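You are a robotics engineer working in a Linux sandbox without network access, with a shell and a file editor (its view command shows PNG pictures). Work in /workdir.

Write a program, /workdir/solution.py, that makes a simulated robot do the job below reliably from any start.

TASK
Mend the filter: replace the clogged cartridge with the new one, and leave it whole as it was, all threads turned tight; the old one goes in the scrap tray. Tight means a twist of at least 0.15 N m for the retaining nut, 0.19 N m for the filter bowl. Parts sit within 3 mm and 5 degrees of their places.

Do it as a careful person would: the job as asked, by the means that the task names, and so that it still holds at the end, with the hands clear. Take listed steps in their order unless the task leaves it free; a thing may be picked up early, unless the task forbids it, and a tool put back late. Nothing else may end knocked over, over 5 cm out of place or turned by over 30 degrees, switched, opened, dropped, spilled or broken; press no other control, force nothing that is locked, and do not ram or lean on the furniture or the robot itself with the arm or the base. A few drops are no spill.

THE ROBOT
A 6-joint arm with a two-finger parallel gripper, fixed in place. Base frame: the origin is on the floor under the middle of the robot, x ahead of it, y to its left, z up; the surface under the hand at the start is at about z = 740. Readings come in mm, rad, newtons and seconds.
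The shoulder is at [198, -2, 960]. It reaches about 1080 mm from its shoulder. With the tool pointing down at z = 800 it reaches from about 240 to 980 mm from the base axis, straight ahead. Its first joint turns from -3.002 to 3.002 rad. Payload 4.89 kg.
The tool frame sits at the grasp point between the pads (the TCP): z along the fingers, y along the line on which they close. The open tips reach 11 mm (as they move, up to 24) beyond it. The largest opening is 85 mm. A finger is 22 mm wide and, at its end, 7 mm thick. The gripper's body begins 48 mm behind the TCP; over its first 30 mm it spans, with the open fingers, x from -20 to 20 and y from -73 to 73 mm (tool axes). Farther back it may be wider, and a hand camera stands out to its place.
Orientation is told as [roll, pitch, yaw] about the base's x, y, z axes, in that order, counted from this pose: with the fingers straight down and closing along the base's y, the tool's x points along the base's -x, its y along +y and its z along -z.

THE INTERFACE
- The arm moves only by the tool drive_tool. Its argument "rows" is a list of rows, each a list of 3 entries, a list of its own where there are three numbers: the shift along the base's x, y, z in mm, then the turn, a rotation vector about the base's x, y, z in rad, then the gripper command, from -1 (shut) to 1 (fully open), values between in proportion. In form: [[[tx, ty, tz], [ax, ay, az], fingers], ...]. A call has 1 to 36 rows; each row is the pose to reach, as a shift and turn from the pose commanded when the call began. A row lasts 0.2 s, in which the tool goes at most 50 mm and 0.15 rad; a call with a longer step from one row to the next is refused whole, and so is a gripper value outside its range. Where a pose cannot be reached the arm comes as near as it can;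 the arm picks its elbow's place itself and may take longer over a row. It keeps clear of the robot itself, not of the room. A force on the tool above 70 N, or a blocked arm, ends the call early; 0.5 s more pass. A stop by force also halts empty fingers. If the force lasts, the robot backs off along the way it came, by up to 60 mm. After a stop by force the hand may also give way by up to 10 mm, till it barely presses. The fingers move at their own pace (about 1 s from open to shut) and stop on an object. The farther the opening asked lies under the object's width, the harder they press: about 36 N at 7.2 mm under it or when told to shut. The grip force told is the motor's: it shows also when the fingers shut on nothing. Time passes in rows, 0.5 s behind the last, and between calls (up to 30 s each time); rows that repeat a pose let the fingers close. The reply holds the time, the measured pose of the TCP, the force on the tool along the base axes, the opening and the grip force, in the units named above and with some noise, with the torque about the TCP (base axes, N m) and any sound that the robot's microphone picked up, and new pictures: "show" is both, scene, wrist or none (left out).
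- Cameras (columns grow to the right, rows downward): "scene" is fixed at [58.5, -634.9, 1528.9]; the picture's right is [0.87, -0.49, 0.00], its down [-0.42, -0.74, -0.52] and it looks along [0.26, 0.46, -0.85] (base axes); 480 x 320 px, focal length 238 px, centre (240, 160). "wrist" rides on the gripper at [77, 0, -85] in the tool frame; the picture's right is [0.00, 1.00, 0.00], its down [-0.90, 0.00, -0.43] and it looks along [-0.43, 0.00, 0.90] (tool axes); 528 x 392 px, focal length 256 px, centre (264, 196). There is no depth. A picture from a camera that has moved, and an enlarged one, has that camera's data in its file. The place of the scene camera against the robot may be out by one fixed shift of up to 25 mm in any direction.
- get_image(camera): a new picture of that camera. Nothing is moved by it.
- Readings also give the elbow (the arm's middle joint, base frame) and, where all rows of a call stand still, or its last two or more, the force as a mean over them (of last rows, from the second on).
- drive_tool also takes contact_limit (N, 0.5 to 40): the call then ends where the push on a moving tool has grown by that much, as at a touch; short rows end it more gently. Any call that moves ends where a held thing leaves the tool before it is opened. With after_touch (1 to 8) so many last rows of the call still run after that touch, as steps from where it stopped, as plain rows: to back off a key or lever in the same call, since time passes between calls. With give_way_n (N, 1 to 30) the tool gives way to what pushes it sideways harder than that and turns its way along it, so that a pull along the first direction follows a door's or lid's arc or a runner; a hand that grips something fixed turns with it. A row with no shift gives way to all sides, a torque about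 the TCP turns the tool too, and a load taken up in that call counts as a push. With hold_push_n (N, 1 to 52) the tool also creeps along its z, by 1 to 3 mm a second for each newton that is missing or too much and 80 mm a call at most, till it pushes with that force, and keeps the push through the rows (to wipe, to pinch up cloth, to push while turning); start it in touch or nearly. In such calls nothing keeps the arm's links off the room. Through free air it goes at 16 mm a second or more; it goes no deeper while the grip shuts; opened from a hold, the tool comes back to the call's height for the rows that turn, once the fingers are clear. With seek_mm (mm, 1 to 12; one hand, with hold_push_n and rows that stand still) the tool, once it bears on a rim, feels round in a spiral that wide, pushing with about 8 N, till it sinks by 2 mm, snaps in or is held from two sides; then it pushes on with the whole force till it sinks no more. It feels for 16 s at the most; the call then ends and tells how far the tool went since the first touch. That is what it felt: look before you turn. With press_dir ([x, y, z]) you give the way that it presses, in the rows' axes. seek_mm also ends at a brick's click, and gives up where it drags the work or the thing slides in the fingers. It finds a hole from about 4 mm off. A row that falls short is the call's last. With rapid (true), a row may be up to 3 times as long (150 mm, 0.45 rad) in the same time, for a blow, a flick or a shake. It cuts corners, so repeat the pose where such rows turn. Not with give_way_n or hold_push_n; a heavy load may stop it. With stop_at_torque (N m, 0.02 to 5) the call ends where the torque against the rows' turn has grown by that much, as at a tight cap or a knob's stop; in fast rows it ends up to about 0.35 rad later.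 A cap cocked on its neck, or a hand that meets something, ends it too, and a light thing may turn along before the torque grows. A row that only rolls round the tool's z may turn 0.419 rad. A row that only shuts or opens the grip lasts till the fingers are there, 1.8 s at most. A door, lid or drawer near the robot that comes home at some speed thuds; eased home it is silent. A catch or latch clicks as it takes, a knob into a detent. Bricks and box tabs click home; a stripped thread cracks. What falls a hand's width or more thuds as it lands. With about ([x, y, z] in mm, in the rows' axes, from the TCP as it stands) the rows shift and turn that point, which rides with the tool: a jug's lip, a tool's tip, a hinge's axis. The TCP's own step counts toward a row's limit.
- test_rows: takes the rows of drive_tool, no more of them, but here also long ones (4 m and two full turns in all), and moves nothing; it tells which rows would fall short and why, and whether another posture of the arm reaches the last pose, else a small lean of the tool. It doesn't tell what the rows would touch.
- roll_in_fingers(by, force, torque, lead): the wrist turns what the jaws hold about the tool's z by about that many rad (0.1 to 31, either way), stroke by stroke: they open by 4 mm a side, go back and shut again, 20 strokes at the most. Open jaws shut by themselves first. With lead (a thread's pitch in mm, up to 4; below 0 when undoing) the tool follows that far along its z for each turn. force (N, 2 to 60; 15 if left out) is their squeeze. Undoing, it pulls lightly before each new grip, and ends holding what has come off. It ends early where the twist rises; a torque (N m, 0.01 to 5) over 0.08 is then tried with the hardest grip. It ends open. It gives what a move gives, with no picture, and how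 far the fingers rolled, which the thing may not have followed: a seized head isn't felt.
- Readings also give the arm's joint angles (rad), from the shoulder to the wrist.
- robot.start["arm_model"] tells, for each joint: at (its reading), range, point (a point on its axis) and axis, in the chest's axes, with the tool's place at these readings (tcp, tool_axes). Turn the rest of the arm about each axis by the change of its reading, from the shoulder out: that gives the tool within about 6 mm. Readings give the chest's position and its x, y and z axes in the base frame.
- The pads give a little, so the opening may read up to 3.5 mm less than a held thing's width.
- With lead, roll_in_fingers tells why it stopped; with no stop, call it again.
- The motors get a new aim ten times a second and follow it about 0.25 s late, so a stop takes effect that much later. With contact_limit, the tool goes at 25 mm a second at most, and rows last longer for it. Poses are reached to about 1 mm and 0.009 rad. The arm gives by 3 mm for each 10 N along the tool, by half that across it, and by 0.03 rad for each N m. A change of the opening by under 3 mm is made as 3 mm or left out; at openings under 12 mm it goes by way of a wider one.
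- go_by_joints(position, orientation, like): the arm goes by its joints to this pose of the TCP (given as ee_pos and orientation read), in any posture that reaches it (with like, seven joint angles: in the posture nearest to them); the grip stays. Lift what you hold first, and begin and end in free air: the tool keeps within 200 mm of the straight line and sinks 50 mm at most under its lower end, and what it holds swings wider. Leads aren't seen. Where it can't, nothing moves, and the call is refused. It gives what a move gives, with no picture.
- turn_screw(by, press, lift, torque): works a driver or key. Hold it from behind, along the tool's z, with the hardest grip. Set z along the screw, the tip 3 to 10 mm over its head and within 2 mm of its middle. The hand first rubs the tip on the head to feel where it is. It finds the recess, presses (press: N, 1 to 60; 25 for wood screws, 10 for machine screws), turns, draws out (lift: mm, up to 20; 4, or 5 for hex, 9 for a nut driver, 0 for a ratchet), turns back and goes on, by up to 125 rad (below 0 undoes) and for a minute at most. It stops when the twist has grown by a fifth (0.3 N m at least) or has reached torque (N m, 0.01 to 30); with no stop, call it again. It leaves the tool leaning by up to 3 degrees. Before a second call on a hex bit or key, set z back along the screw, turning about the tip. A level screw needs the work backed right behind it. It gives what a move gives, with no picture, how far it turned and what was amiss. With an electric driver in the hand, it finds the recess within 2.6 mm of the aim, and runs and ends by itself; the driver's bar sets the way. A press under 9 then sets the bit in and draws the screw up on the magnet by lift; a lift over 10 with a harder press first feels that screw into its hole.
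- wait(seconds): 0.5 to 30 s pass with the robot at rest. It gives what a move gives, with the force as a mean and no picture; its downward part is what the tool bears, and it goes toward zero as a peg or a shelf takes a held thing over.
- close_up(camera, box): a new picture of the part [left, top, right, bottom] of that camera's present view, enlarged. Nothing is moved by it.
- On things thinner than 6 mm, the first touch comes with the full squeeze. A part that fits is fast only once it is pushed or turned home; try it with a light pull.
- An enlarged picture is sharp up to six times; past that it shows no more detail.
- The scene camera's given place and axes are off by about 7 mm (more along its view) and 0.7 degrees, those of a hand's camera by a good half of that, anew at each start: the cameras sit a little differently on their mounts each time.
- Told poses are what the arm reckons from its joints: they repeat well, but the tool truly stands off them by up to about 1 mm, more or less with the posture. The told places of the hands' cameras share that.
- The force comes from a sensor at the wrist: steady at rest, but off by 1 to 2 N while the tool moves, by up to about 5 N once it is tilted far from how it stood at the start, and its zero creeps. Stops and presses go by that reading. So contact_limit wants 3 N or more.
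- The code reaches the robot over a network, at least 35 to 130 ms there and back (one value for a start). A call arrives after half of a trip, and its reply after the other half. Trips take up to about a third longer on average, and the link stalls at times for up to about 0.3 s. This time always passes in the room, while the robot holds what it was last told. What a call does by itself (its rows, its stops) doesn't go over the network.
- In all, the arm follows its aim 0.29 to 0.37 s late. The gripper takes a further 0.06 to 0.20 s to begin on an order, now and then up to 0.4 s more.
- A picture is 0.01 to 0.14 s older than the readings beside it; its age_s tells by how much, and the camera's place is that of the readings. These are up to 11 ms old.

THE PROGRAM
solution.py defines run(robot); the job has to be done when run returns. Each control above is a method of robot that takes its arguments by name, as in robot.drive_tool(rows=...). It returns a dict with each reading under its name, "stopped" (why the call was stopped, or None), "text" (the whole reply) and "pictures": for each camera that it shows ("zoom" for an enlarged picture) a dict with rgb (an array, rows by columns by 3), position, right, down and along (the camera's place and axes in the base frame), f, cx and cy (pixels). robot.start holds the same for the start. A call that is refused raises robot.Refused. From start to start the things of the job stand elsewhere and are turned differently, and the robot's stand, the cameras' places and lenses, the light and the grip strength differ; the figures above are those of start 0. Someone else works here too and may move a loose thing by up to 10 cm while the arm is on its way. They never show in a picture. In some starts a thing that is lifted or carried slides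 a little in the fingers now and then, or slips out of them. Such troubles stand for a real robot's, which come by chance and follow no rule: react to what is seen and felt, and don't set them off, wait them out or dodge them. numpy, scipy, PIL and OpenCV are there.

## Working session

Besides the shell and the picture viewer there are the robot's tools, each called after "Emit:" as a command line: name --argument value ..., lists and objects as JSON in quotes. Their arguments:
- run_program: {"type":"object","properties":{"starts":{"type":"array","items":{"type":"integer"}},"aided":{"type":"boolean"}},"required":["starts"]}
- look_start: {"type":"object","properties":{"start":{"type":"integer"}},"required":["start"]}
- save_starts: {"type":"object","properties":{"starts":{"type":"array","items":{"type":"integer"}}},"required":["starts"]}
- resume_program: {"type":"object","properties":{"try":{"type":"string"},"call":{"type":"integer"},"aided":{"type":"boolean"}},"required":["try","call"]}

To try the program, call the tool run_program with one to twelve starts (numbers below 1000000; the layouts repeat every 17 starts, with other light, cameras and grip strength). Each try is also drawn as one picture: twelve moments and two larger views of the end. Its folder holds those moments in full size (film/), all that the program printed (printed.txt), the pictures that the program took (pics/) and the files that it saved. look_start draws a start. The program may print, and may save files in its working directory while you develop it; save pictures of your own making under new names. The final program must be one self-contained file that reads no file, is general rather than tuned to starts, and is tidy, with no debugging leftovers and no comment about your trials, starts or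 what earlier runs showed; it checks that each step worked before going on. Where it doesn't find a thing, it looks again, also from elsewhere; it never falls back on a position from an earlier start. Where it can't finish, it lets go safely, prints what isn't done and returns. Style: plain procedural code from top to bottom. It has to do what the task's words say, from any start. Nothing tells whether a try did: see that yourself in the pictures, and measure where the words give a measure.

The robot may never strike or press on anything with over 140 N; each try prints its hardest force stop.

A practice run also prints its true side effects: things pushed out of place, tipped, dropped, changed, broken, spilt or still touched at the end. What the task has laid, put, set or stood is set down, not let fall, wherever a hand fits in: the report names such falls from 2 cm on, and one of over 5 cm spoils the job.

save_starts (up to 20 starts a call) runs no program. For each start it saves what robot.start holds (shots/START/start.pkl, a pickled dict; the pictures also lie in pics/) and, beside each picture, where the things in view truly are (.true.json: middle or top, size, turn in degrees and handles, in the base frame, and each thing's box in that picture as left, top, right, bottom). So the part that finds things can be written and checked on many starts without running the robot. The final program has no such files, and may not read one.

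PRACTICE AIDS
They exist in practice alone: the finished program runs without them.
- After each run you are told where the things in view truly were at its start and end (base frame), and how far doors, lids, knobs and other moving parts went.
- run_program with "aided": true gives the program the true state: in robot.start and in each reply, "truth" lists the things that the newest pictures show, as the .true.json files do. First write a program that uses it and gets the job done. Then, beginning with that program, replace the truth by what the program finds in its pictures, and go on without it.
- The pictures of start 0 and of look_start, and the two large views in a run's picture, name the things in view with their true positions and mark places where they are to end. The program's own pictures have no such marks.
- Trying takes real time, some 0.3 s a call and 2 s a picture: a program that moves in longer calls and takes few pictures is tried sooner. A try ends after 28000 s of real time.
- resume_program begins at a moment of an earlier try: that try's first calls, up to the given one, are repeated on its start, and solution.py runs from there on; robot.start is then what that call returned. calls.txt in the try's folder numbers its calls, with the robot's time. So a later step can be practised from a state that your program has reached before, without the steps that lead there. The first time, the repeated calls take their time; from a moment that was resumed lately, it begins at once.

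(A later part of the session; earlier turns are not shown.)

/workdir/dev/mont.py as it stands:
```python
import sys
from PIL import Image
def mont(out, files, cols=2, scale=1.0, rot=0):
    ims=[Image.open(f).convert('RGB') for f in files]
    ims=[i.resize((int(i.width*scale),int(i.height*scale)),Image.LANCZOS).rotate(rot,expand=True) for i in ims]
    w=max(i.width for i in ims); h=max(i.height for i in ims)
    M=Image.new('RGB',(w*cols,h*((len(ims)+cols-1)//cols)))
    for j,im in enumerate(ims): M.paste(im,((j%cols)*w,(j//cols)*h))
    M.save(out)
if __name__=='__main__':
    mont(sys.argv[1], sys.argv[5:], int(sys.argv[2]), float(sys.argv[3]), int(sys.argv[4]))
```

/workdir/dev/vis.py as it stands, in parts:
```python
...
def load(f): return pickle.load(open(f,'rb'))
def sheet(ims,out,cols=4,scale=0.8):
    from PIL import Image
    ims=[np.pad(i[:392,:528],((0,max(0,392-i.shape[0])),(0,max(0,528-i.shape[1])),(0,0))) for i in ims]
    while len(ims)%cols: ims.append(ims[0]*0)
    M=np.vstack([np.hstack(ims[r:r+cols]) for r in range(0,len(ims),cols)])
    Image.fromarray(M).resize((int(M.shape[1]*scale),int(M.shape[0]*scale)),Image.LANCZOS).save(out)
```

View /workdir/pics/m.png

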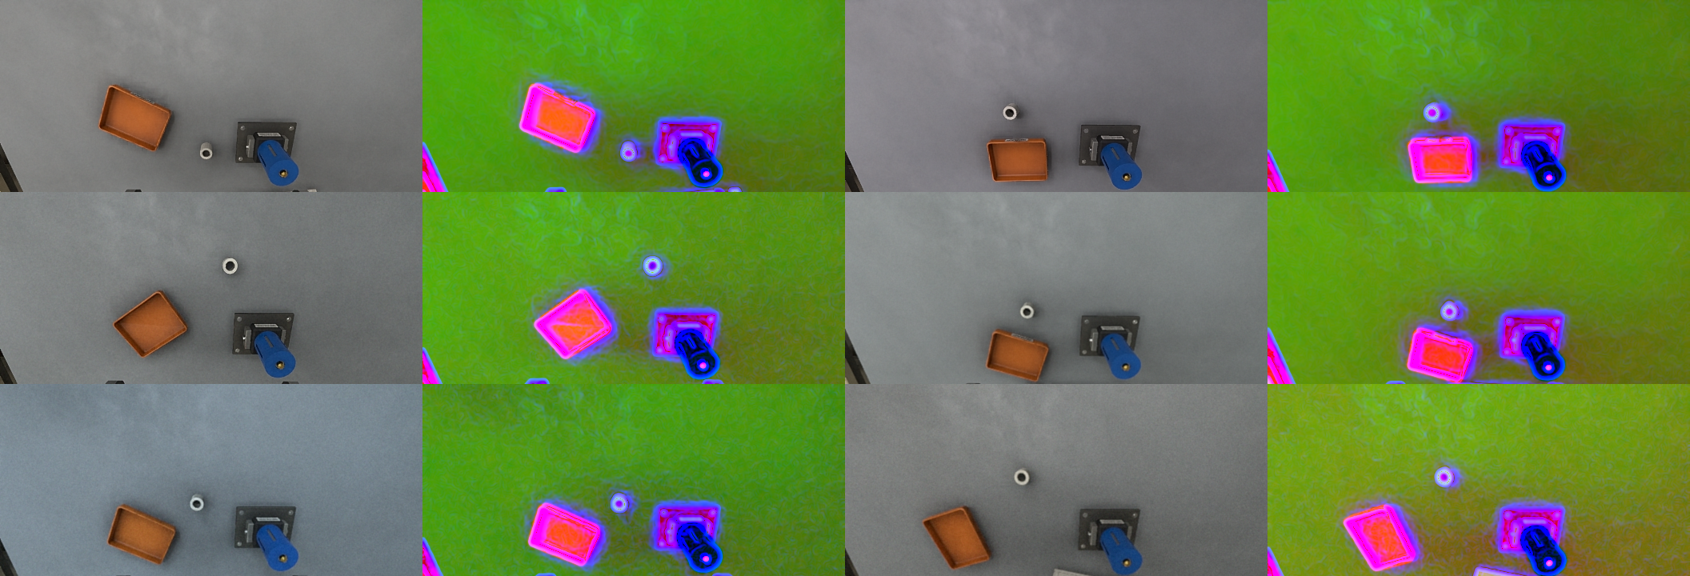

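```bash
cd /workdir; ls; ls dev runs; cat dev/base.py; cat dev/vis.py; cat dev/t_cal.py
```

```text
dev
pics
runs
shots
solution.py
start0
tools_show.py
dev:
base.py
fix010.pkl
mont.py
t_cal.py
t_col.py
t_dim.py
vis.py

runs:
002_start10
003_start10
004_start10
005_start10
006_start10
007_start10
008_start10
009_start10
010_start0
010_start1
010_start2
010_start3
010_start5
010_start6
011_start1
012_start1
013_start10
014_start10
015_start10
import numpy as np, cv2, pickle
from scipy.spatial.transform import Rotation as Rot
from PIL import Image

R0 = np.array([[-1.,0,0],[0,1,0],[0,0,-1]])
S = {}
def rot_of(r): return Rot.from_euler('xyz', r['orientation']).as_matrix() @ R0
def init(robot):
    S['r']=robot.start; S['p']=np.array(robot.start['ee_pos'],float); S['R']=rot_of(robot.start); S['g']=1.0; S['n']=0
def brief(r, tag=''):
    print(tag, 't',r['time'],'p',r['ee_pos'],'o',r['orientation'],'F',r['force'],'T',r['ft_torque'],'w',r['grip_width'],'gf',r['grasp_force'],'stop',r['stopped'])
def toolR(yaw, pitch=0.0):
    return Rot.from_euler('z',yaw).as_matrix() @ Rot.from_euler('y',pitch).as_matrix() @ R0
def move(robot, p=None, R=None, g=None, step=40, hold=1, tag='', **kw):
    p = S['p'] if p is None else np.array(p,float); R = S['R'] if R is None else R; g = S['g'] if g is None else g
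    d = p-S['p']; w = Rot.from_matrix(R@S['R'].T).as_rotvec()
    n = max(1,int(np.ceil(max(np.linalg.norm(d)/step, np.linalg.norm(w)/0.14))))
    rows=[[list(map(float,d*k/n)), list(map(float,w*k/n)), float(g)] for k in range(1,n+1)]
    rows += [rows[-1]]*hold
    r = robot.drive_tool(rows=rows[:36], **kw)
    S['r']=r; S['g']=g
    if r['stopped']: S['p']=np.array(r['ee_pos'],float); S['R']=rot_of(r)
    else: S['p']=p; S['R']=R
    brief(r,tag)
    return r
def snap(robot, name, cam='wrist', box=None):
    r = robot.get_image(camera=cam) if box is None else robot.close_up(camera=cam, box=box)
    pic = list(r['pictures'].values())[0]
    pickle.dump(dict(pic=pic, truth=r.get('truth'), r={k:v for k,v in S['r'].items() if k!='pictures'}), open(name+'.pkl','wb'))
    Image.fromarray(pic['rgb']).save(name+'.png')
    return pic
def proj(pic,P):
    d=np.array(P)-pic['position']; z=d@pic['along']
    return np.array([pic['cx']+pic['f']*(d@pic['right'])/z, pic['cy']+pic['f']*(d@pic['down'])/z])
def G(w): return float(np.clip(w/85*2-1,-1,1))
def sync(r):
    S['r']=r; S['p']=np.array(r['ee_pos'],float); S['R']=rot_of(r)
def tr(robot, names=None):
    r=robot.get_image(camera='wrist')
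    for t in r['truth']:
        if 'centre' in t and (names is None or t['name'] in names): print('   ',t['name'],t['centre'],t['size'],t['yaw'],t['tilt'],t['foot_top_z'])
    return r
def zoom_at(robot,name,P,half=60):
    pic=robot.get_image(camera='wrist')['pictures']['wrist']
    u,v=proj(pic,P)
    u=np.clip(u,half*1.347,528-half*1.347); v=np.clip(v,half,392-half)
    return snap(robot,name,box=[int(u-half*1.347),int(v-half),int(u+half*1.347),int(v+half)])
LOG=open('log.txt','w')
def log(*a): print(*a,file=LOG,flush=True)
def brief(r, tag=''):
    log(tag, 't',r['time'],'p',r['ee_pos'],'o',r['orientation'],'F',r['force'],'T',r['ft_torque'],'w',r['grip_width'],'gf',r['grasp_force'],'stop',(r['stopped'] or '')[:60], [ (k,r[k]) for k in r if 'sound' in k or 'hear' in k])
def yawto(robot,yaw,cur,p=None,g=None):
    n=int(np.ceil(abs(yaw-cur)/1.5))
    for k in range(1,n+1): move(robot,p,toolR(cur+(yaw-cur)*k/n),g)
def look(robot,name,P,half=45):
    r=robot.get_image(camera='wrist'); pic=r['pictures']['wrist']
    pickle.dump(dict(pic=pic, truth=r.get('truth'), r={k:v for k,v in S['r'].items() if k!='pictures'}), open(name+'.pkl','wb'))
    u,v=proj(pic,P)
    u=np.clip(u,half*1.347,528-half*1.347); v=np.clip(v,half,392-half)
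    snap(robot,name+'_z',box=[int(u-half*1.347),int(v-half),int(u+half*1.347),int(v+half)])
    return {t['name']:t for t in r['truth'] if 'centre' in t}
import numpy as np, cv2, pickle
from scipy.spatial.transform import Rotation as Rot
from scipy.optimize import minimize, least_squares
UP=np.array([0.,0,1])
PARTS={
 'guard':dict(drums=[(25.5,0,92)],bores=[(7.5,92,1),(23.5,0,-1)],height=92),
 'bowl':dict(drums=[(22,0,87),(5,87,97)],bores=[(2.5,100,1)],height=100),
 'nut':dict(drums=[(11.2,0,17)],bores=[(3.5,17,1),(3.5,0,-1)],height=17),
 'baffle':dict(drums=[(16.5,0,2),(12.5,2,11)],bores=[(3.7,11,1),(3.7,0,-1)],height=11),
 'new':dict(drums=[(13.3,0,34)],bores=[(8.5,34,1),(8.5,0,-1)],height=34),
}
PARTS['old']=PARTS['new']
def unit(v): return v/np.linalg.norm(v,axis=-1,keepdims=True)
def view_of(pic,fix=np.zeros(6)):
    axes=np.array([pic['right'],pic['down'],pic['along']],float).T
    return dict(pic=pic,rgb=pic['rgb'],eye=np.array(pic['position'],float)+axes@fix[:3],axes=axes@Rot.from_rotvec(fix[3:6]).as_matrix(),f=pic['f']*(1+(fix[6] if len(fix)>6 else 0)),c=np.array([pic['cx'],pic['cy']])-0.5)
def project(view,P):
    q=(P-view['eye'])@view['axes']
    return view['c']+view['f']*q[...,:2]/np.maximum(q[...,2:],1)
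def unproject(view,uv,z):
    uv=np.asarray(uv,float)
    d=np.concatenate([(uv-view['c'])/view['f'],np.ones(uv.shape[:-1]+(1,))],-1)@view['axes'].T
    return view['eye']+d*((z-view['eye'][2])/d[...,2:])
def outline(part,foot,axis,eye):
    e1=eye-foot; e1=unit(e1-axis*(e1@axis)+1e-6*np.array([1,.7,.3])); e2=np.cross(axis,e1)
    off=(eye-foot)@e1; high=(eye-foot)@axis
    P,T=[],[]
    def circle(r,z,whole):
        a=np.linspace(0,2*np.pi,int(16+2.5*r),endpoint=False)
        if not whole: a=a[off*np.cos(a)>r]
        c,s=np.cos(a)[:,None],np.sin(a)[:,None]
        P.append(foot+z*axis+r*(c*e1+s*e2)); T.append(c*e2-s*e1)
    for r,z0,z1 in part['drums']:
        circle(r,z0,high<z0); circle(r,z1,high>z1)
        if off>r and z1-z0>4:
            a=np.arccos(r/off); z=np.linspace(z0,z1,int(4+(z1-z0)/6))[1:-1,None]
            for s in(-1,1):
                P.append(foot+z*axis+r*(np.cos(a)*e1+s*np.sin(a)*e2)); T.append(np.tile(axis,(len(z),1)))
    for r,z,side in part['bores']:
        if (high-z)*side>0: circle(r,z,True)
    return np.vstack(P),np.vstack(T)
def edges(view,blur):
    key=('edges',blur)
    if key not in view:
        im=cv2.GaussianBlur(np.log(view['rgb'].astype(np.float32)+25),(0,0),blur)
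        gx=cv2.Sobel(im,cv2.CV_32F,1,0)*(blur/8); gy=cv2.Sobel(im,cv2.CV_32F,0,1)*(blur/8)
        view[key]=np.dstack([(gx*gx).sum(2),(gx*gy).sum(2),(gy*gy).sum(2)])
    return view[key]
from scipy.ndimage import map_coordinates
def strength(view,blur,uv,n):
    J=edges(view,blur); at=[uv[...,1].ravel(),uv[...,0].ravel()]
    j=[map_coordinates(J[...,k],at,order=1).reshape(uv.shape[:-1]) for k in range(3)]
    return np.sqrt(np.maximum(j[0]*n[...,0]**2+2*j[1]*n[...,0]*n[...,1]+j[2]*n[...,1]**2,0))
def normals(view,P,T):
    t=unit(project(view,P+T*0.1)-project(view,P)); return t[:,::-1]*[1,-1]
def fit(view,part,foot,axis,shifts,turns=(),blurs=(8,4,2,1)):
    shifts=np.reshape(shifts,(-1,3)); turns=np.reshape(turns,(-1,3))/(part['height']/2+10)
    k=len(shifts); n=k+len(turns)
    for blur in blurs:
        P,T=outline(part,foot,axis,view['eye']); mid=foot+axis*part['height']/2
        N=normals(view,P,T); uv=project(view,P); h,w=view['rgb'].shape[:2]
        ok=(uv>3).all(1)&(uv<[w-4,h-4]).all(1)
        if ok.sum()<10: return foot,axis,0.0
        P,N=P[ok],N[ok]
        def placed(x,Q):
            if n>k: Q=mid+(Q-mid)@Rot.from_rotvec(x[k:]@turns).as_matrix().T
            return Q+x[:k]@shifts
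        cost=lambda x:-np.sqrt(strength(view,blur,project(view,placed(x,P)),N)+0.003).mean()
        step=blur*np.linalg.norm(mid-view['eye'])/view['f']
        x=minimize(cost,np.zeros(n),method='Nelder-Mead',options=dict(initial_simplex=np.vstack([np.zeros(n),np.eye(n)*step]),xatol=step/30,fatol=1e-4)).x
        foot,tip=placed(x,np.array([foot,foot+axis])); axis=tip-foot
    uv=project(view,placed(x,P))
    prof=strength(view,1,uv+np.arange(-8,9)[:,None,None]*N,N)
    near=prof[6:11].max(0)
    return foot,axis,float(np.mean((near>=prof.max(0)*0.8)&(near>2*np.median(prof,0))))
def draw(view,part,foot,axis,im=None):
    im=view['rgb'].copy() if im is None else im
    for u,v in project(view,outline(part,foot,axis,view['eye'])[0]):
        cv2.circle(im,(int(round(u)),int(round(v))),1,(0,255,0),-1)
    return im
def load(f): return pickle.load(open(f,'rb'))
def sheet(ims,out,cols=4,scale=0.8):
    from PIL import Image
    ims=[np.pad(i[:392,:528],((0,max(0,392-i.shape[0])),(0,max(0,528-i.shape[1])),(0,0))) for i in ims]
    while len(ims)%cols: ims.append(ims[0]*0)
    M=np.vstack([np.hstack(ims[r:r+cols]) for r in range(0,len(ims),cols)])
    Image.fromarray(M).resize((int(M.shape[1]*scale),int(M.shape[0]*scale)),Image.LANCZOS).save(out)
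from vis import *
import time
np.set_printoptions(precision=3,suppress=True,linewidth=150)
FIX={}
for s in (0,1,2,3,5,6):
    D=[load(f'../runs/010_start{s}/cal{i}_z.pkl') for i in range(6)]
    tr=[t for t in load(f'../runs/010_start{s}/cal1.pkl')['truth'] if t['name']=='bowl guard'][0]['centre']
    true=np.array([tr[0],tr[1],790.])
    g=PARTS['guard']
    for npar in (6,7):
      fix=np.zeros(npar); foot=true.copy(); t0=time.time()
      for it in range(2):
        obs=[];sc=[]
        for d in D:
            v=view_of(d['pic'],fix)
            f,a,q=fit(v,g,foot,UP,np.eye(3),blurs=(16,8,4,2,1) if it==0 else (2,1)); sc.append(q)
            obs.append((f+UP*92-v['eye'])@v['axes']*([1,1,1] if npar==6 else [1+fix[6],1+fix[6],1]))
        def res(x):
            out=[]
            for d,o in zip(D,obs):
                v=view_of(d['pic'],x[2:8]); q=(np.array([x[0],x[1],882])-v['eye'])@v['axes']
                k=1+(x[8] if npar==7 else 0)
                out+= [*( (q[:2]*k/q[2]-o[:2]/o[2])*o[2]), 0.2*(q[2]/k*(1 if npar==6 else 1+fix[6])-o[2])]
            return np.r_[out,x[2:5]*0.03,x[5:8]*15]
        r=least_squares(res,np.r_[foot[:2],fix]); fix=r.x[2:]; foot=np.r_[r.x[:2],790]
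      print(s,'err',foot-true,'fix',fix[:3],np.degrees(fix[3:6]),fix[6:],'rms',r.fun[:18].reshape(-1,3).std(0),r.fun[:18].reshape(-1,3)[:,2].mean().round(2),np.round(min(sc),2),round(time.time()-t0,1))
      if npar==6: FIX[s]=(fix,foot)
pickle.dump(FIX,open('fix010.pkl','wb'))
```

```bash
cd /workdir; cat solution.py; cat shots/0/pics/*.true.json | head -150
```

```text
import numpy as np, cv2, pickle
from scipy.spatial.transform import Rotation as Rot
from PIL import Image

R0 = np.array([[-1.,0,0],[0,1,0],[0,0,-1]])
S = {}
def rot_of(r): return Rot.from_euler('xyz', r['orientation']).as_matrix() @ R0
def init(robot):
    S['r']=robot.start; S['p']=np.array(robot.start['ee_pos'],float); S['R']=rot_of(robot.start); S['g']=1.0; S['n']=0
def brief(r, tag=''):
    print(tag, 't',r['time'],'p',r['ee_pos'],'o',r['orientation'],'F',r['force'],'T',r['ft_torque'],'w',r['grip_width'],'gf',r['grasp_force'],'stop',r['stopped'])
def toolR(yaw, pitch=0.0):
    return Rot.from_euler('z',yaw).as_matrix() @ Rot.from_euler('y',pitch).as_matrix() @ R0
def move(robot, p=None, R=None, g=None, step=40, hold=1, tag='', **kw):
    p = S['p'] if p is None else np.array(p,float); R = S['R'] if R is None else R; g = S['g'] if g is None else g
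    d = p-S['p']; w = Rot.from_matrix(R@S['R'].T).as_rotvec()
    n = max(1,int(np.ceil(max(np.linalg.norm(d)/step, np.linalg.norm(w)/0.14))))
    rows=[[list(map(float,d*k/n)), list(map(float,w*k/n)), float(g)] for k in range(1,n+1)]
    rows += [rows[-1]]*hold
    r = robot.drive_tool(rows=rows[:36], **kw)
    S['r']=r; S['g']=g
    if r['stopped']: S['p']=np.array(r['ee_pos'],float); S['R']=rot_of(r)
    else: S['p']=p; S['R']=R
    brief(r,tag)
    return r
def snap(robot, name, cam='wrist', box=None):
    r = robot.get_image(camera=cam) if box is None else robot.close_up(camera=cam, box=box)
    pic = list(r['pictures'].values())[0]
    pickle.dump(dict(pic=pic, truth=r.get('truth'), r={k:v for k,v in S['r'].items() if k!='pictures'}), open(name+'.pkl','wb'))
    Image.fromarray(pic['rgb']).save(name+'.png')
    return pic
def proj(pic,P):
    d=np.array(P)-pic['position']; z=d@pic['along']
    return np.array([pic['cx']+pic['f']*(d@pic['right'])/z, pic['cy']+pic['f']*(d@pic['down'])/z])
def G(w): return float(np.clip(w/85*2-1,-1,1))
def sync(r):
    S['r']=r; S['p']=np.array(r['ee_pos'],float); S['R']=rot_of(r)
def tr(robot, names=None):
    r=robot.get_image(camera='wrist')
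    for t in r['truth']:
        if 'centre' in t and (names is None or t['name'] in names): print('   ',t['name'],t['centre'],t['size'],t['yaw'],t['tilt'],t['foot_top_z'])
    return r
def zoom_at(robot,name,P,half=60):
    pic=robot.get_image(camera='wrist')['pictures']['wrist']
    u,v=proj(pic,P)
    u=np.clip(u,half*1.347,528-half*1.347); v=np.clip(v,half,392-half)
    return snap(robot,name,box=[int(u-half*1.347),int(v-half),int(u+half*1.347),int(v+half)])
LOG=open('log.txt','w')
def log(*a): print(*a,file=LOG,flush=True)
def brief(r, tag=''):
    log(tag, 't',r['time'],'p',r['ee_pos'],'o',r['orientation'],'F',r['force'],'T',r['ft_torque'],'w',r['grip_width'],'gf',r['grasp_force'],'stop',(r['stopped'] or '')[:60], [ (k,r[k]) for k in r if 'sound' in k or 'hear' in k])
def yawto(robot,yaw,cur,p=None,g=None):
    n=int(np.ceil(abs(yaw-cur)/1.5))
    for k in range(1,n+1): move(robot,p,toolR(cur+(yaw-cur)*k/n),g)
def look(robot,name,P,half=45):
    r=robot.get_image(camera='wrist'); pic=r['pictures']['wrist']
    pickle.dump(dict(pic=pic, truth=r.get('truth'), r={k:v for k,v in S['r'].items() if k!='pictures'}), open(name+'.pkl','wb'))
    u,v=proj(pic,P)
    u=np.clip(u,half*1.347,528-half*1.347); v=np.clip(v,half,392-half)
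    snap(robot,name+'_z',box=[int(u-half*1.347),int(v-half),int(u+half*1.347),int(v+half)])
    return {t['name']:t for t in r['truth'] if 'centre' in t}
def run(robot):
    init(robot)
    UP=np.array([0,0,1.])
    for name,xy,r,a,H,dst in (('cartridge',(632,370),13.3,34,34,(590,100)),):
        tag=name.split()[-1]
        yaw=np.arctan2(dst[1],dst[0])-0.25+np.pi/2; fw=np.array([np.cos(yaw),np.sin(yaw),0])
        b=max(0,23.5-r); h=a-2 if r<12 else 38
        move(robot,[*xy,930],toolR(0),G(2*r+20)); move(robot,[*xy,740+h]); move(robot,g=-1,tag='grip'); move(robot,[*xy,930])
        move(robot,[*dst,930],toolR(yaw)); move(robot,[*dst,740+h+10]); move(robot,[*dst,740+h-5],step=2,contact_limit=4); move(robot,g=G(2*r+20))
        foot=np.array([*dst,740.])
        move(robot,foot+UP*100); 
        move(robot,foot+UP*100-fw*b,toolR(yaw,-np.pi/6))
        move(robot,foot+UP*a-fw*b,hold=2); move(robot,g=-1,tag='grip')
        move(robot,foot+UP*100-fw*b)
        move(robot,foot+UP*100+fw*a,toolR(yaw,np.pi/3))
        move(robot,foot+UP*(r+b+10)+fw*a); rr=move(robot,foot+UP*(r+b-5)+fw*a,step=2,contact_limit=4,tag='down'); print(rr['ee_pos'][2]-740,r+b,rr['joint angles'])
        snap(robot,tag+'_scene','scene')
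        move(robot,g=G(2*r+20)); move(robot,foot+UP*100+fw*a); move(robot,foot+UP*110,toolR(yaw))
        t=look(robot,tag+'_foot',foot+UP*r)[name]; print(t)
        move(robot,foot+UP*60-fw*20,toolR(yaw,-0.5),g=1); look(robot,tag+'_foot2',foot+UP*r,35)
        move(robot,foot+UP*110,toolR(yaw)); yawto(robot,yaw-np.pi,yaw)
        move(robot,foot+UP*60+fw*(H+20),toolR(yaw-np.pi,-0.5),g=1); look(robot,tag+'_top2',foot+UP*r+fw*H,35)
        move(robot,foot+UP*190,toolR(0))
{"time_s": 0.0, "things": [{"name": "cartridge", "centre": [485.0, -663.0, 757.0], "size": [27.0, 27.0, 34.0], "yaw": 47.0, "tilt": 0, "foot_top_z": [740.0, 774.0], "box": [357, 234, 371, 245]}, {"name": "filter bowl", "centre": [620.0, -650.0, 840.0], "size": [44.0, 44.0, 100.0], "yaw": 180.0, "tilt": 0, "foot_top_z": [790.0, 890.0], "box": [394, 199, 418, 213]}, {"name": "bowl guard", "centre": [620.0, -650.0, 836.0], "size": [51.0, 51.0, 92.0], "yaw": 180.0, "tilt": 0, "foot_top_z": [790.0, 882.0], "box": [388, 193, 425, 220]}, {"name": "scrap tray", "top": [333.0, -592.0, 744.0], "size": [124.0, 94.0], "yaw": 154.0}, {"name": "scrap tray", "centre": [333.0, -592.0, 752.0], "size": [130.0, 100.0, 25.0], "yaw": 154.0, "tilt": 0, "foot_top_z": [740.0, 765.0], "box": [288, 226, 337, 262]}]}{"time_s": 0.0, "things": [{"name": "cartridge", "centre": [485.0, -663.0, 757.0], "size": [27.0, 27.0, 34.0], "yaw": 47.0, "tilt": 0, "foot_top_z": [740.0, 774.0], "box": [181, 250, 196, 269]}, {"name": "filter bowl", "centre": [620.0, -650.0, 840.0], "size": [44.0, 44.0, 100.0], "yaw": 180.0, "tilt": 0, "foot_top_z": [790.0, 890.0], "box": [182, 314, 204, 358]}, {"name": "bowl guard", "centre": [620.0, -650.0, 836.0], "size": [51.0, 51.0, 92.0], "yaw": 180.0, "tilt": 0, "foot_top_z": [790.0, 882.0], "box": [173, 306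, 208, 361]}, {"name": "scrap tray", "top": [333.0, -592.0, 744.0], "size": [124.0, 94.0], "yaw": 154.0}, {"name": "scrap tray", "centre": [333.0, -592.0, 752.0], "size": [130.0, 100.0, 25.0], "yaw": 154.0, "tilt": 0, "foot_top_z": [740.0, 765.0], "box": [180, 158, 250, 233]}]}
```

```bash
cd /workdir; python3 - <<'E'
import json,glob,pickle
import numpy as np
for s in range(17):
    st=pickle.load(open(f'shots/{s}/start.pkl','rb'))
    T={}
    for f in sorted(glob.glob(f'shots/{s}/pics/*.true.json')):
        for t in json.load(open(f))['things']:
            if 'centre' in t: T[t['name']]=t
    print(s,np.round(st['ee_pos']),{k:(v['centre'][:2],v['yaw']) for k,v in T.items() if k not in('filter bowl',)})
print(st.keys())
E
python3 dev/mont.py /tmp/m.png 4 0.9 0 shots/{0,3,8,10,11,13,15,16}/pics/*scene.png; ls runs/010_start1 | head -100 | tr '\n' ' '
```

```text
0 [ 188. -493. 1125.] {'cartridge': ([485.0, -663.0], 47.0), 'bowl guard': ([620.0, -650.0], 180.0), 'scrap tray': ([333.0, -592.0], 154.0)}
1 [ 231. -425. 1073.] {'cartridge': ([257.0, -619.0], 70.0), 'bowl guard': ([470.0, -700.0], -180.0)}
2 [ 360. -451. 1114.] {'cartridge': ([389.0, -553.0], 143.0), 'bowl guard': ([470.0, -700.0], 180.0)}
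3 [ -29. -560. 1094.] {'cartridge': ([438.0, -584.0], 170.0), 'bowl guard': ([620.0, -650.0], 180.0)}
4 [ 314. -296. 1098.] {'cartridge': ([351.0, -665.0], -132.0), 'bowl guard': ([520.0, -700.0], 180.0), 'clogged cartridge': ([520.0, -700.0], 180.0)}
5 [ 234.  469. 1088.] {'cartridge': ([536.0, 321.0], 111.0), 'bowl guard': ([600.0, 470.0], -90.0)}
6 [ 502.  276. 1134.] {'cartridge': ([480.0, 388.0], -19.0), 'bowl guard': ([600.0, 570.0], -90.0), 'scrap tray': ([618.0, 234.0], 17.0)}
7 [  76. -593. 1106.] {'cartridge': ([414.0, -685.0], 143.0), 'bowl guard': ([520.0, -650.0], 180.0), 'scrap tray': ([276.0, -503.0], -175.0)}
8 [-110. -768. 1024.] {'cartridge': ([380.0, -724.0], -69.0), 'bowl guard': ([570.0, -650.0], 180.0)}
9 [ 266.  405. 1113.] {'cartridge': ([602.0, 162.0], -29.0), 'bowl guard': ([600.0, 470.0], -90.0)}
10 [ 423.  403. 1084.] {'cartridge': ([569.0, 335.0], 138.0), 'bowl guard': ([600.0, 470.0], -90.0)}
11 [-189. -752. 1046.] {'cartridge': ([398.0, -544.0], -18.0), 'bowl guard': ([470.0, -650.0], 180.0), 'solenoid valve': ([-450.0, -695.0], -172.0), 'blanking block': ([-515.0, -700.0], -175.0)}
12 [ 414.  280. 1053.] {'cartridge': ([513.0, 273.0], 53.0), 'bowl guard': ([600.0, 470.0], -90.0), 'scrap tray': ([641.0, 176.0], -94.0)}
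13 [ 143.  488. 1073.] {'cartridge': ([697.0, 608.0], -81.0), 'bowl guard': ([600.0, 570.0], -90.0)}
14 [ 367. -385. 1079.] {'cartridge': ([348.0, -585.0], 100.0), 'bowl guard': ([520.0, -700.0], 180.0), 'clogged cartridge': ([520.0, -700.0], 180.0)}
15 [ 187. -478. 1133.] {'cartridge': ([190.0, -738.0], -51.0), 'bowl guard': ([420.0, -650.0], 180.0), 'scrap tray': ([238.0, -574.0], 111.0)}
16 [ 496. -291. 1092.] {'cartridge': ([342.0, -791.0], -145.0), 'bowl guard': ([520.0, -750.0], 180.0)}
dict_keys(['stopped', 'text', 'time', 'ee_pos', 'orientation', 'force', 'ft_torque', 'grip_width', 'grasp_force', 'joint angles', 'elbow', 'chest position', 'chest axes', 'pictures', 'arm_model'])
baffle_h0.pkl baffle_h0_z.pkl baffle_h0_z.png baffle_h1.pkl baffle_h1_z.pkl baffle_h1_z.png baffle_h2.pkl baffle_h2_z.pkl baffle_h2_z.png baffle_on.pkl baffle_on_z.pkl baffle_on_z.png baffle_parked.pkl bowl_guard_h0.pkl bowl_guard_h0_z.pkl bowl_guard_h0_z.png bowl_guard_h1.pkl bowl_guard_h1_z.pkl bowl_guard_h1_z.png bowl_guard_h2.pkl bowl_guard_h2_z.pkl bowl_guard_h2_z.png bowl_guard_on.pkl bowl_guard_on_z.pkl bowl_guard_on_z.png bowl_guard_parked.pkl cal0.pkl cal0_z.pkl cal0_z.png cal1.pkl cal1_z.pkl cal1_z.png cal2.pkl cal2_z.pkl cal2_z.png cal3.pkl cal3_z.pkl cal3_z.png cal4.pkl cal4_z.pkl cal4_z.png cal5.pkl cal5_z.pkl cal5_z.png calls.txt clogged_cartridge_h0.pkl clogged_cartridge_h0_z.pkl clogged_cartridge_h0_z.png clogged_cartridge_h1.pkl clogged_cartridge_h1_z.pkl clogged_cartridge_h1_z.png clogged_cartridge_h2.pkl clogged_cartridge_h2_z.pkl clogged_cartridge_h2_z.png clogged_cartridge_on.pkl clogged_cartridge_on_z.pkl clogged_cartridge_on_z.png clogged_cartridge_parked.pkl film film.png filter_bowl_h0.pkl filter_bowl_h0_z.pkl filter_bowl_h0_z.png filter_bowl_h1.pkl filter_bowl_h1_z.pkl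 filter_bowl_h1_z.png filter_bowl_h2.pkl filter_bowl_h2_z.pkl filter_bowl_h2_z.png filter_bowl_on.pkl filter_bowl_on_z.pkl filter_bowl_on_z.png filter_bowl_parked.pkl pics printed.txt r_baffle_done.pkl r_baffle_far.pkl r_baffle_h0.pkl r_baffle_h0_z.pkl r_baffle_h0_z.png r_baffle_h1.pkl r_baffle_h1_z.pkl r_baffle_h1_z.png r_baffle_h2.pkl r_baffle_h2_z.pkl r_baffle_h2_z.png r_baffle_near.pkl r_baffle_near_z.pkl r_baffle_near_z.png r_bowl_guard_done.pkl r_bowl_guard_far.pkl r_bowl_guard_h0.pkl r_bowl_guard_h0_z.pkl r_bowl_guard_h0_z.png r_bowl_guard_h1.pkl r_bowl_guard_h1_z.pkl r_bowl_guard_h1_z.png r_bowl_guard_h2.pkl r_bowl_guard_h2_z.pkl r_bowl_guard_h2_z.png 
```

View /tmp/m.png

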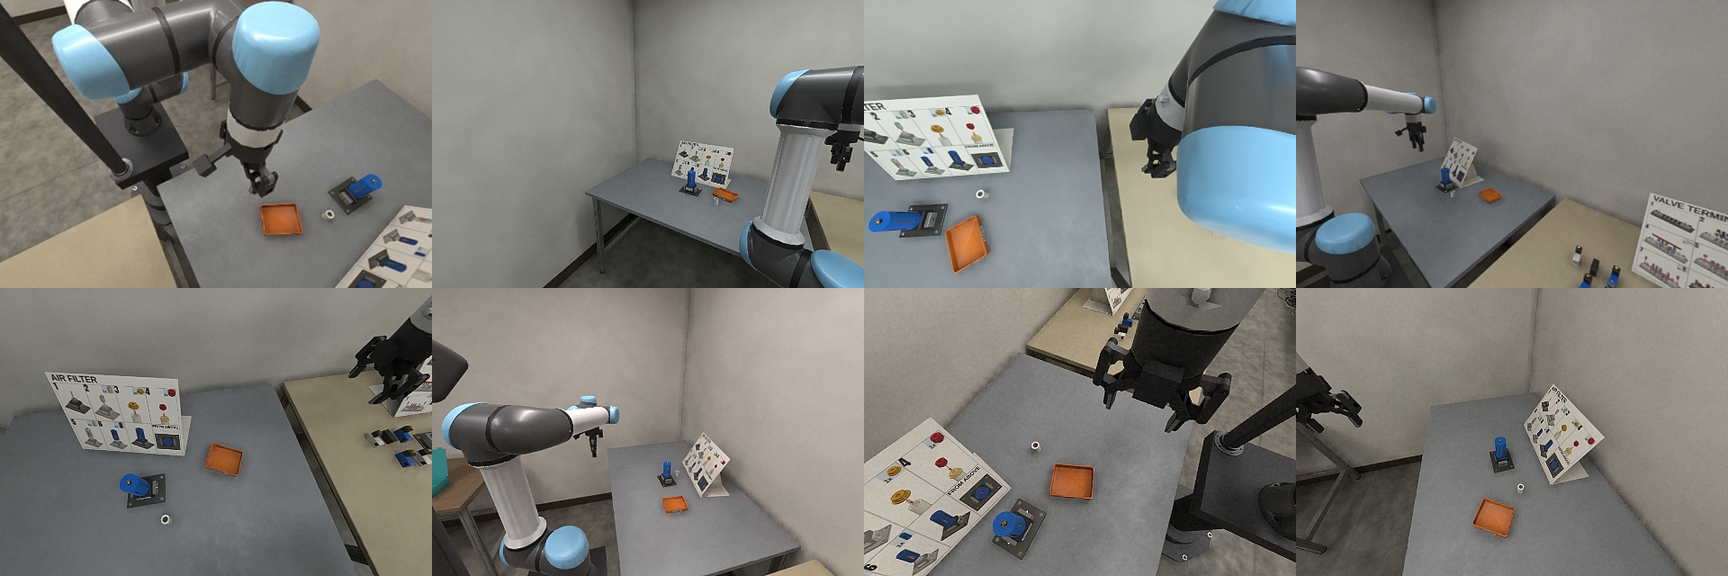

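```bash
cd /workdir/dev; cat mont.py; python3 - <<'E'
from vis import *
ims=[]
for n in ['survey0','survey1','cal0','cal2','bowl_guard_on','filter_bowl_on','retaining_nut_on','baffle_on','clogged_cartridge_on','r_baffle_far','r_baffle_near','r_filter_bowl_far']:
    try: d=load(f'../runs/010_start1/{n}.pkl'); ims.append(d['pic']['rgb']); print(n,d['r']['ee_pos'],d['r']['orientation'])
    except Exception as e: print(e)
sheet(ims,'/tmp/m.png',4,0.9)
E
ls ../runs/010_start1 | grep pkl | tr '\n' ' '
```

```text
import sys
from PIL import Image
def mont(out, files, cols=2, scale=1.0, rot=0):
    ims=[Image.open(f).convert('RGB') for f in files]
    ims=[i.resize((int(i.width*scale),int(i.height*scale)),Image.LANCZOS).rotate(rot,expand=True) for i in ims]
    w=max(i.width for i in ims); h=max(i.height for i in ims)
    M=Image.new('RGB',(w*cols,h*((len(ims)+cols-1)//cols)))
    for j,im in enumerate(ims): M.paste(im,((j%cols)*w,(j//cols)*h))
    M.save(out)
if __name__=='__main__':
    mont(sys.argv[1], sys.argv[5:], int(sys.argv[2]), float(sys.argv[3]), int(sys.argv[4]))
survey0 [349.9, -599.9, 1099.8] [-0.002, 0.003, -1.571]
survey1 [520.2, -599.7, 1099.9] [-0.002, 0.003, -1.569]
cal0 [470.0, -700.0, 979.9] [-0.002, 0.0, -1.569]
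cal2 [469.9, -700.1, 920.1] [0.001, -0.002, -0.173]
bowl_guard_on [469.7, -699.8, 929.9] [0.002, 0.0, -1.571]
filter_bowl_on [470.0, -699.6, 929.6] [0.002, 0.003, -1.569]
retaining_nut_on [469.4, -700.1, 930.0] [0.002, -0.003, -1.574]
baffle_on [469.7, -699.1, 929.7] [-0.002, -0.005, -1.576]
clogged_cartridge_on [469.7, -699.8, 930.4] [0.002, 0.002, -1.568]
r_baffle_far [469.6, -570.1, 940.2] [0.002, 0.002, -1.568]
r_baffle_near [469.6, -570.1, 838.3] [0.002, 0.002, -1.568]
r_filter_bowl_far [580.4, -569.4, 940.4] [-0.002, -0.002, -1.571]
baffle_h0.pkl baffle_h0_z.pkl baffle_h1.pkl baffle_h1_z.pkl baffle_h2.pkl baffle_h2_z.pkl baffle_on.pkl baffle_on_z.pkl baffle_parked.pkl bowl_guard_h0.pkl bowl_guard_h0_z.pkl bowl_guard_h1.pkl bowl_guard_h1_z.pkl bowl_guard_h2.pkl bowl_guard_h2_z.pkl bowl_guard_on.pkl bowl_guard_on_z.pkl bowl_guard_parked.pkl cal0.pkl cal0_z.pkl cal1.pkl cal1_z.pkl cal2.pkl cal2_z.pkl cal3.pkl cal3_z.pkl cal4.pkl cal4_z.pkl cal5.pkl cal5_z.pkl clogged_cartridge_h0.pkl clogged_cartridge_h0_z.pkl clogged_cartridge_h1.pkl clogged_cartridge_h1_z.pkl clogged_cartridge_h2.pkl clogged_cartridge_h2_z.pkl clogged_cartridge_on.pkl clogged_cartridge_on_z.pkl clogged_cartridge_parked.pkl filter_bowl_h0.pkl filter_bowl_h0_z.pkl filter_bowl_h1.pkl filter_bowl_h1_z.pkl filter_bowl_h2.pkl filter_bowl_h2_z.pkl filter_bowl_on.pkl filter_bowl_on_z.pkl filter_bowl_parked.pkl r_baffle_done.pkl r_baffle_far.pkl r_baffle_h0.pkl r_baffle_h0_z.pkl r_baffle_h1.pkl r_baffle_h1_z.pkl r_baffle_h2.pkl r_baffle_h2_z.pkl r_baffle_near.pkl r_baffle_near_z.pkl r_bowl_guard_done.pkl r_bowl_guard_far.pkl r_bowl_guard_h0.pkl r_bowl_guard_h0_z.pkl r_bowl_guard_h1.pkl r_bowl_guard_h1_z.pkl r_bowl_guard_h2.pkl r_bowl_guard_h2_z.pkl r_bowl_guard_near.pkl r_bowl_guard_near_z.pkl r_cartridge_done.pkl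 r_cartridge_far.pkl r_cartridge_h0.pkl r_cartridge_h0_z.pkl r_cartridge_h1.pkl r_cartridge_h1_z.pkl r_cartridge_h2.pkl r_cartridge_h2_z.pkl r_cartridge_near.pkl r_cartridge_near_z.pkl r_filter_bowl_done.pkl r_filter_bowl_far.pkl r_filter_bowl_h0.pkl r_filter_bowl_h0_z.pkl r_filter_bowl_h1.pkl r_filter_bowl_h1_z.pkl r_filter_bowl_h2.pkl r_filter_bowl_h2_z.pkl r_filter_bowl_near.pkl r_filter_bowl_near_z.pkl r_retaining_nut_done.pkl r_retaining_nut_far.pkl r_retaining_nut_h0.pkl r_retaining_nut_h0_z.pkl r_retaining_nut_h1.pkl r_retaining_nut_h1_z.pkl r_retaining_nut_h2.pkl r_retaining_nut_h2_z.pkl r_retaining_nut_near.pkl r_retaining_nut_near_z.pkl retaining_nut_h0.pkl retaining_nut_h0_z.pkl retaining_nut_h1.pkl retaining_nut_h1_z.pkl retaining_nut_h2.pkl retaining_nut_h2_z.pkl retaining_nut_on.pkl retaining_nut_on_z.pkl retaining_nut_parked.pkl survey0.pkl survey1.pkl 
```

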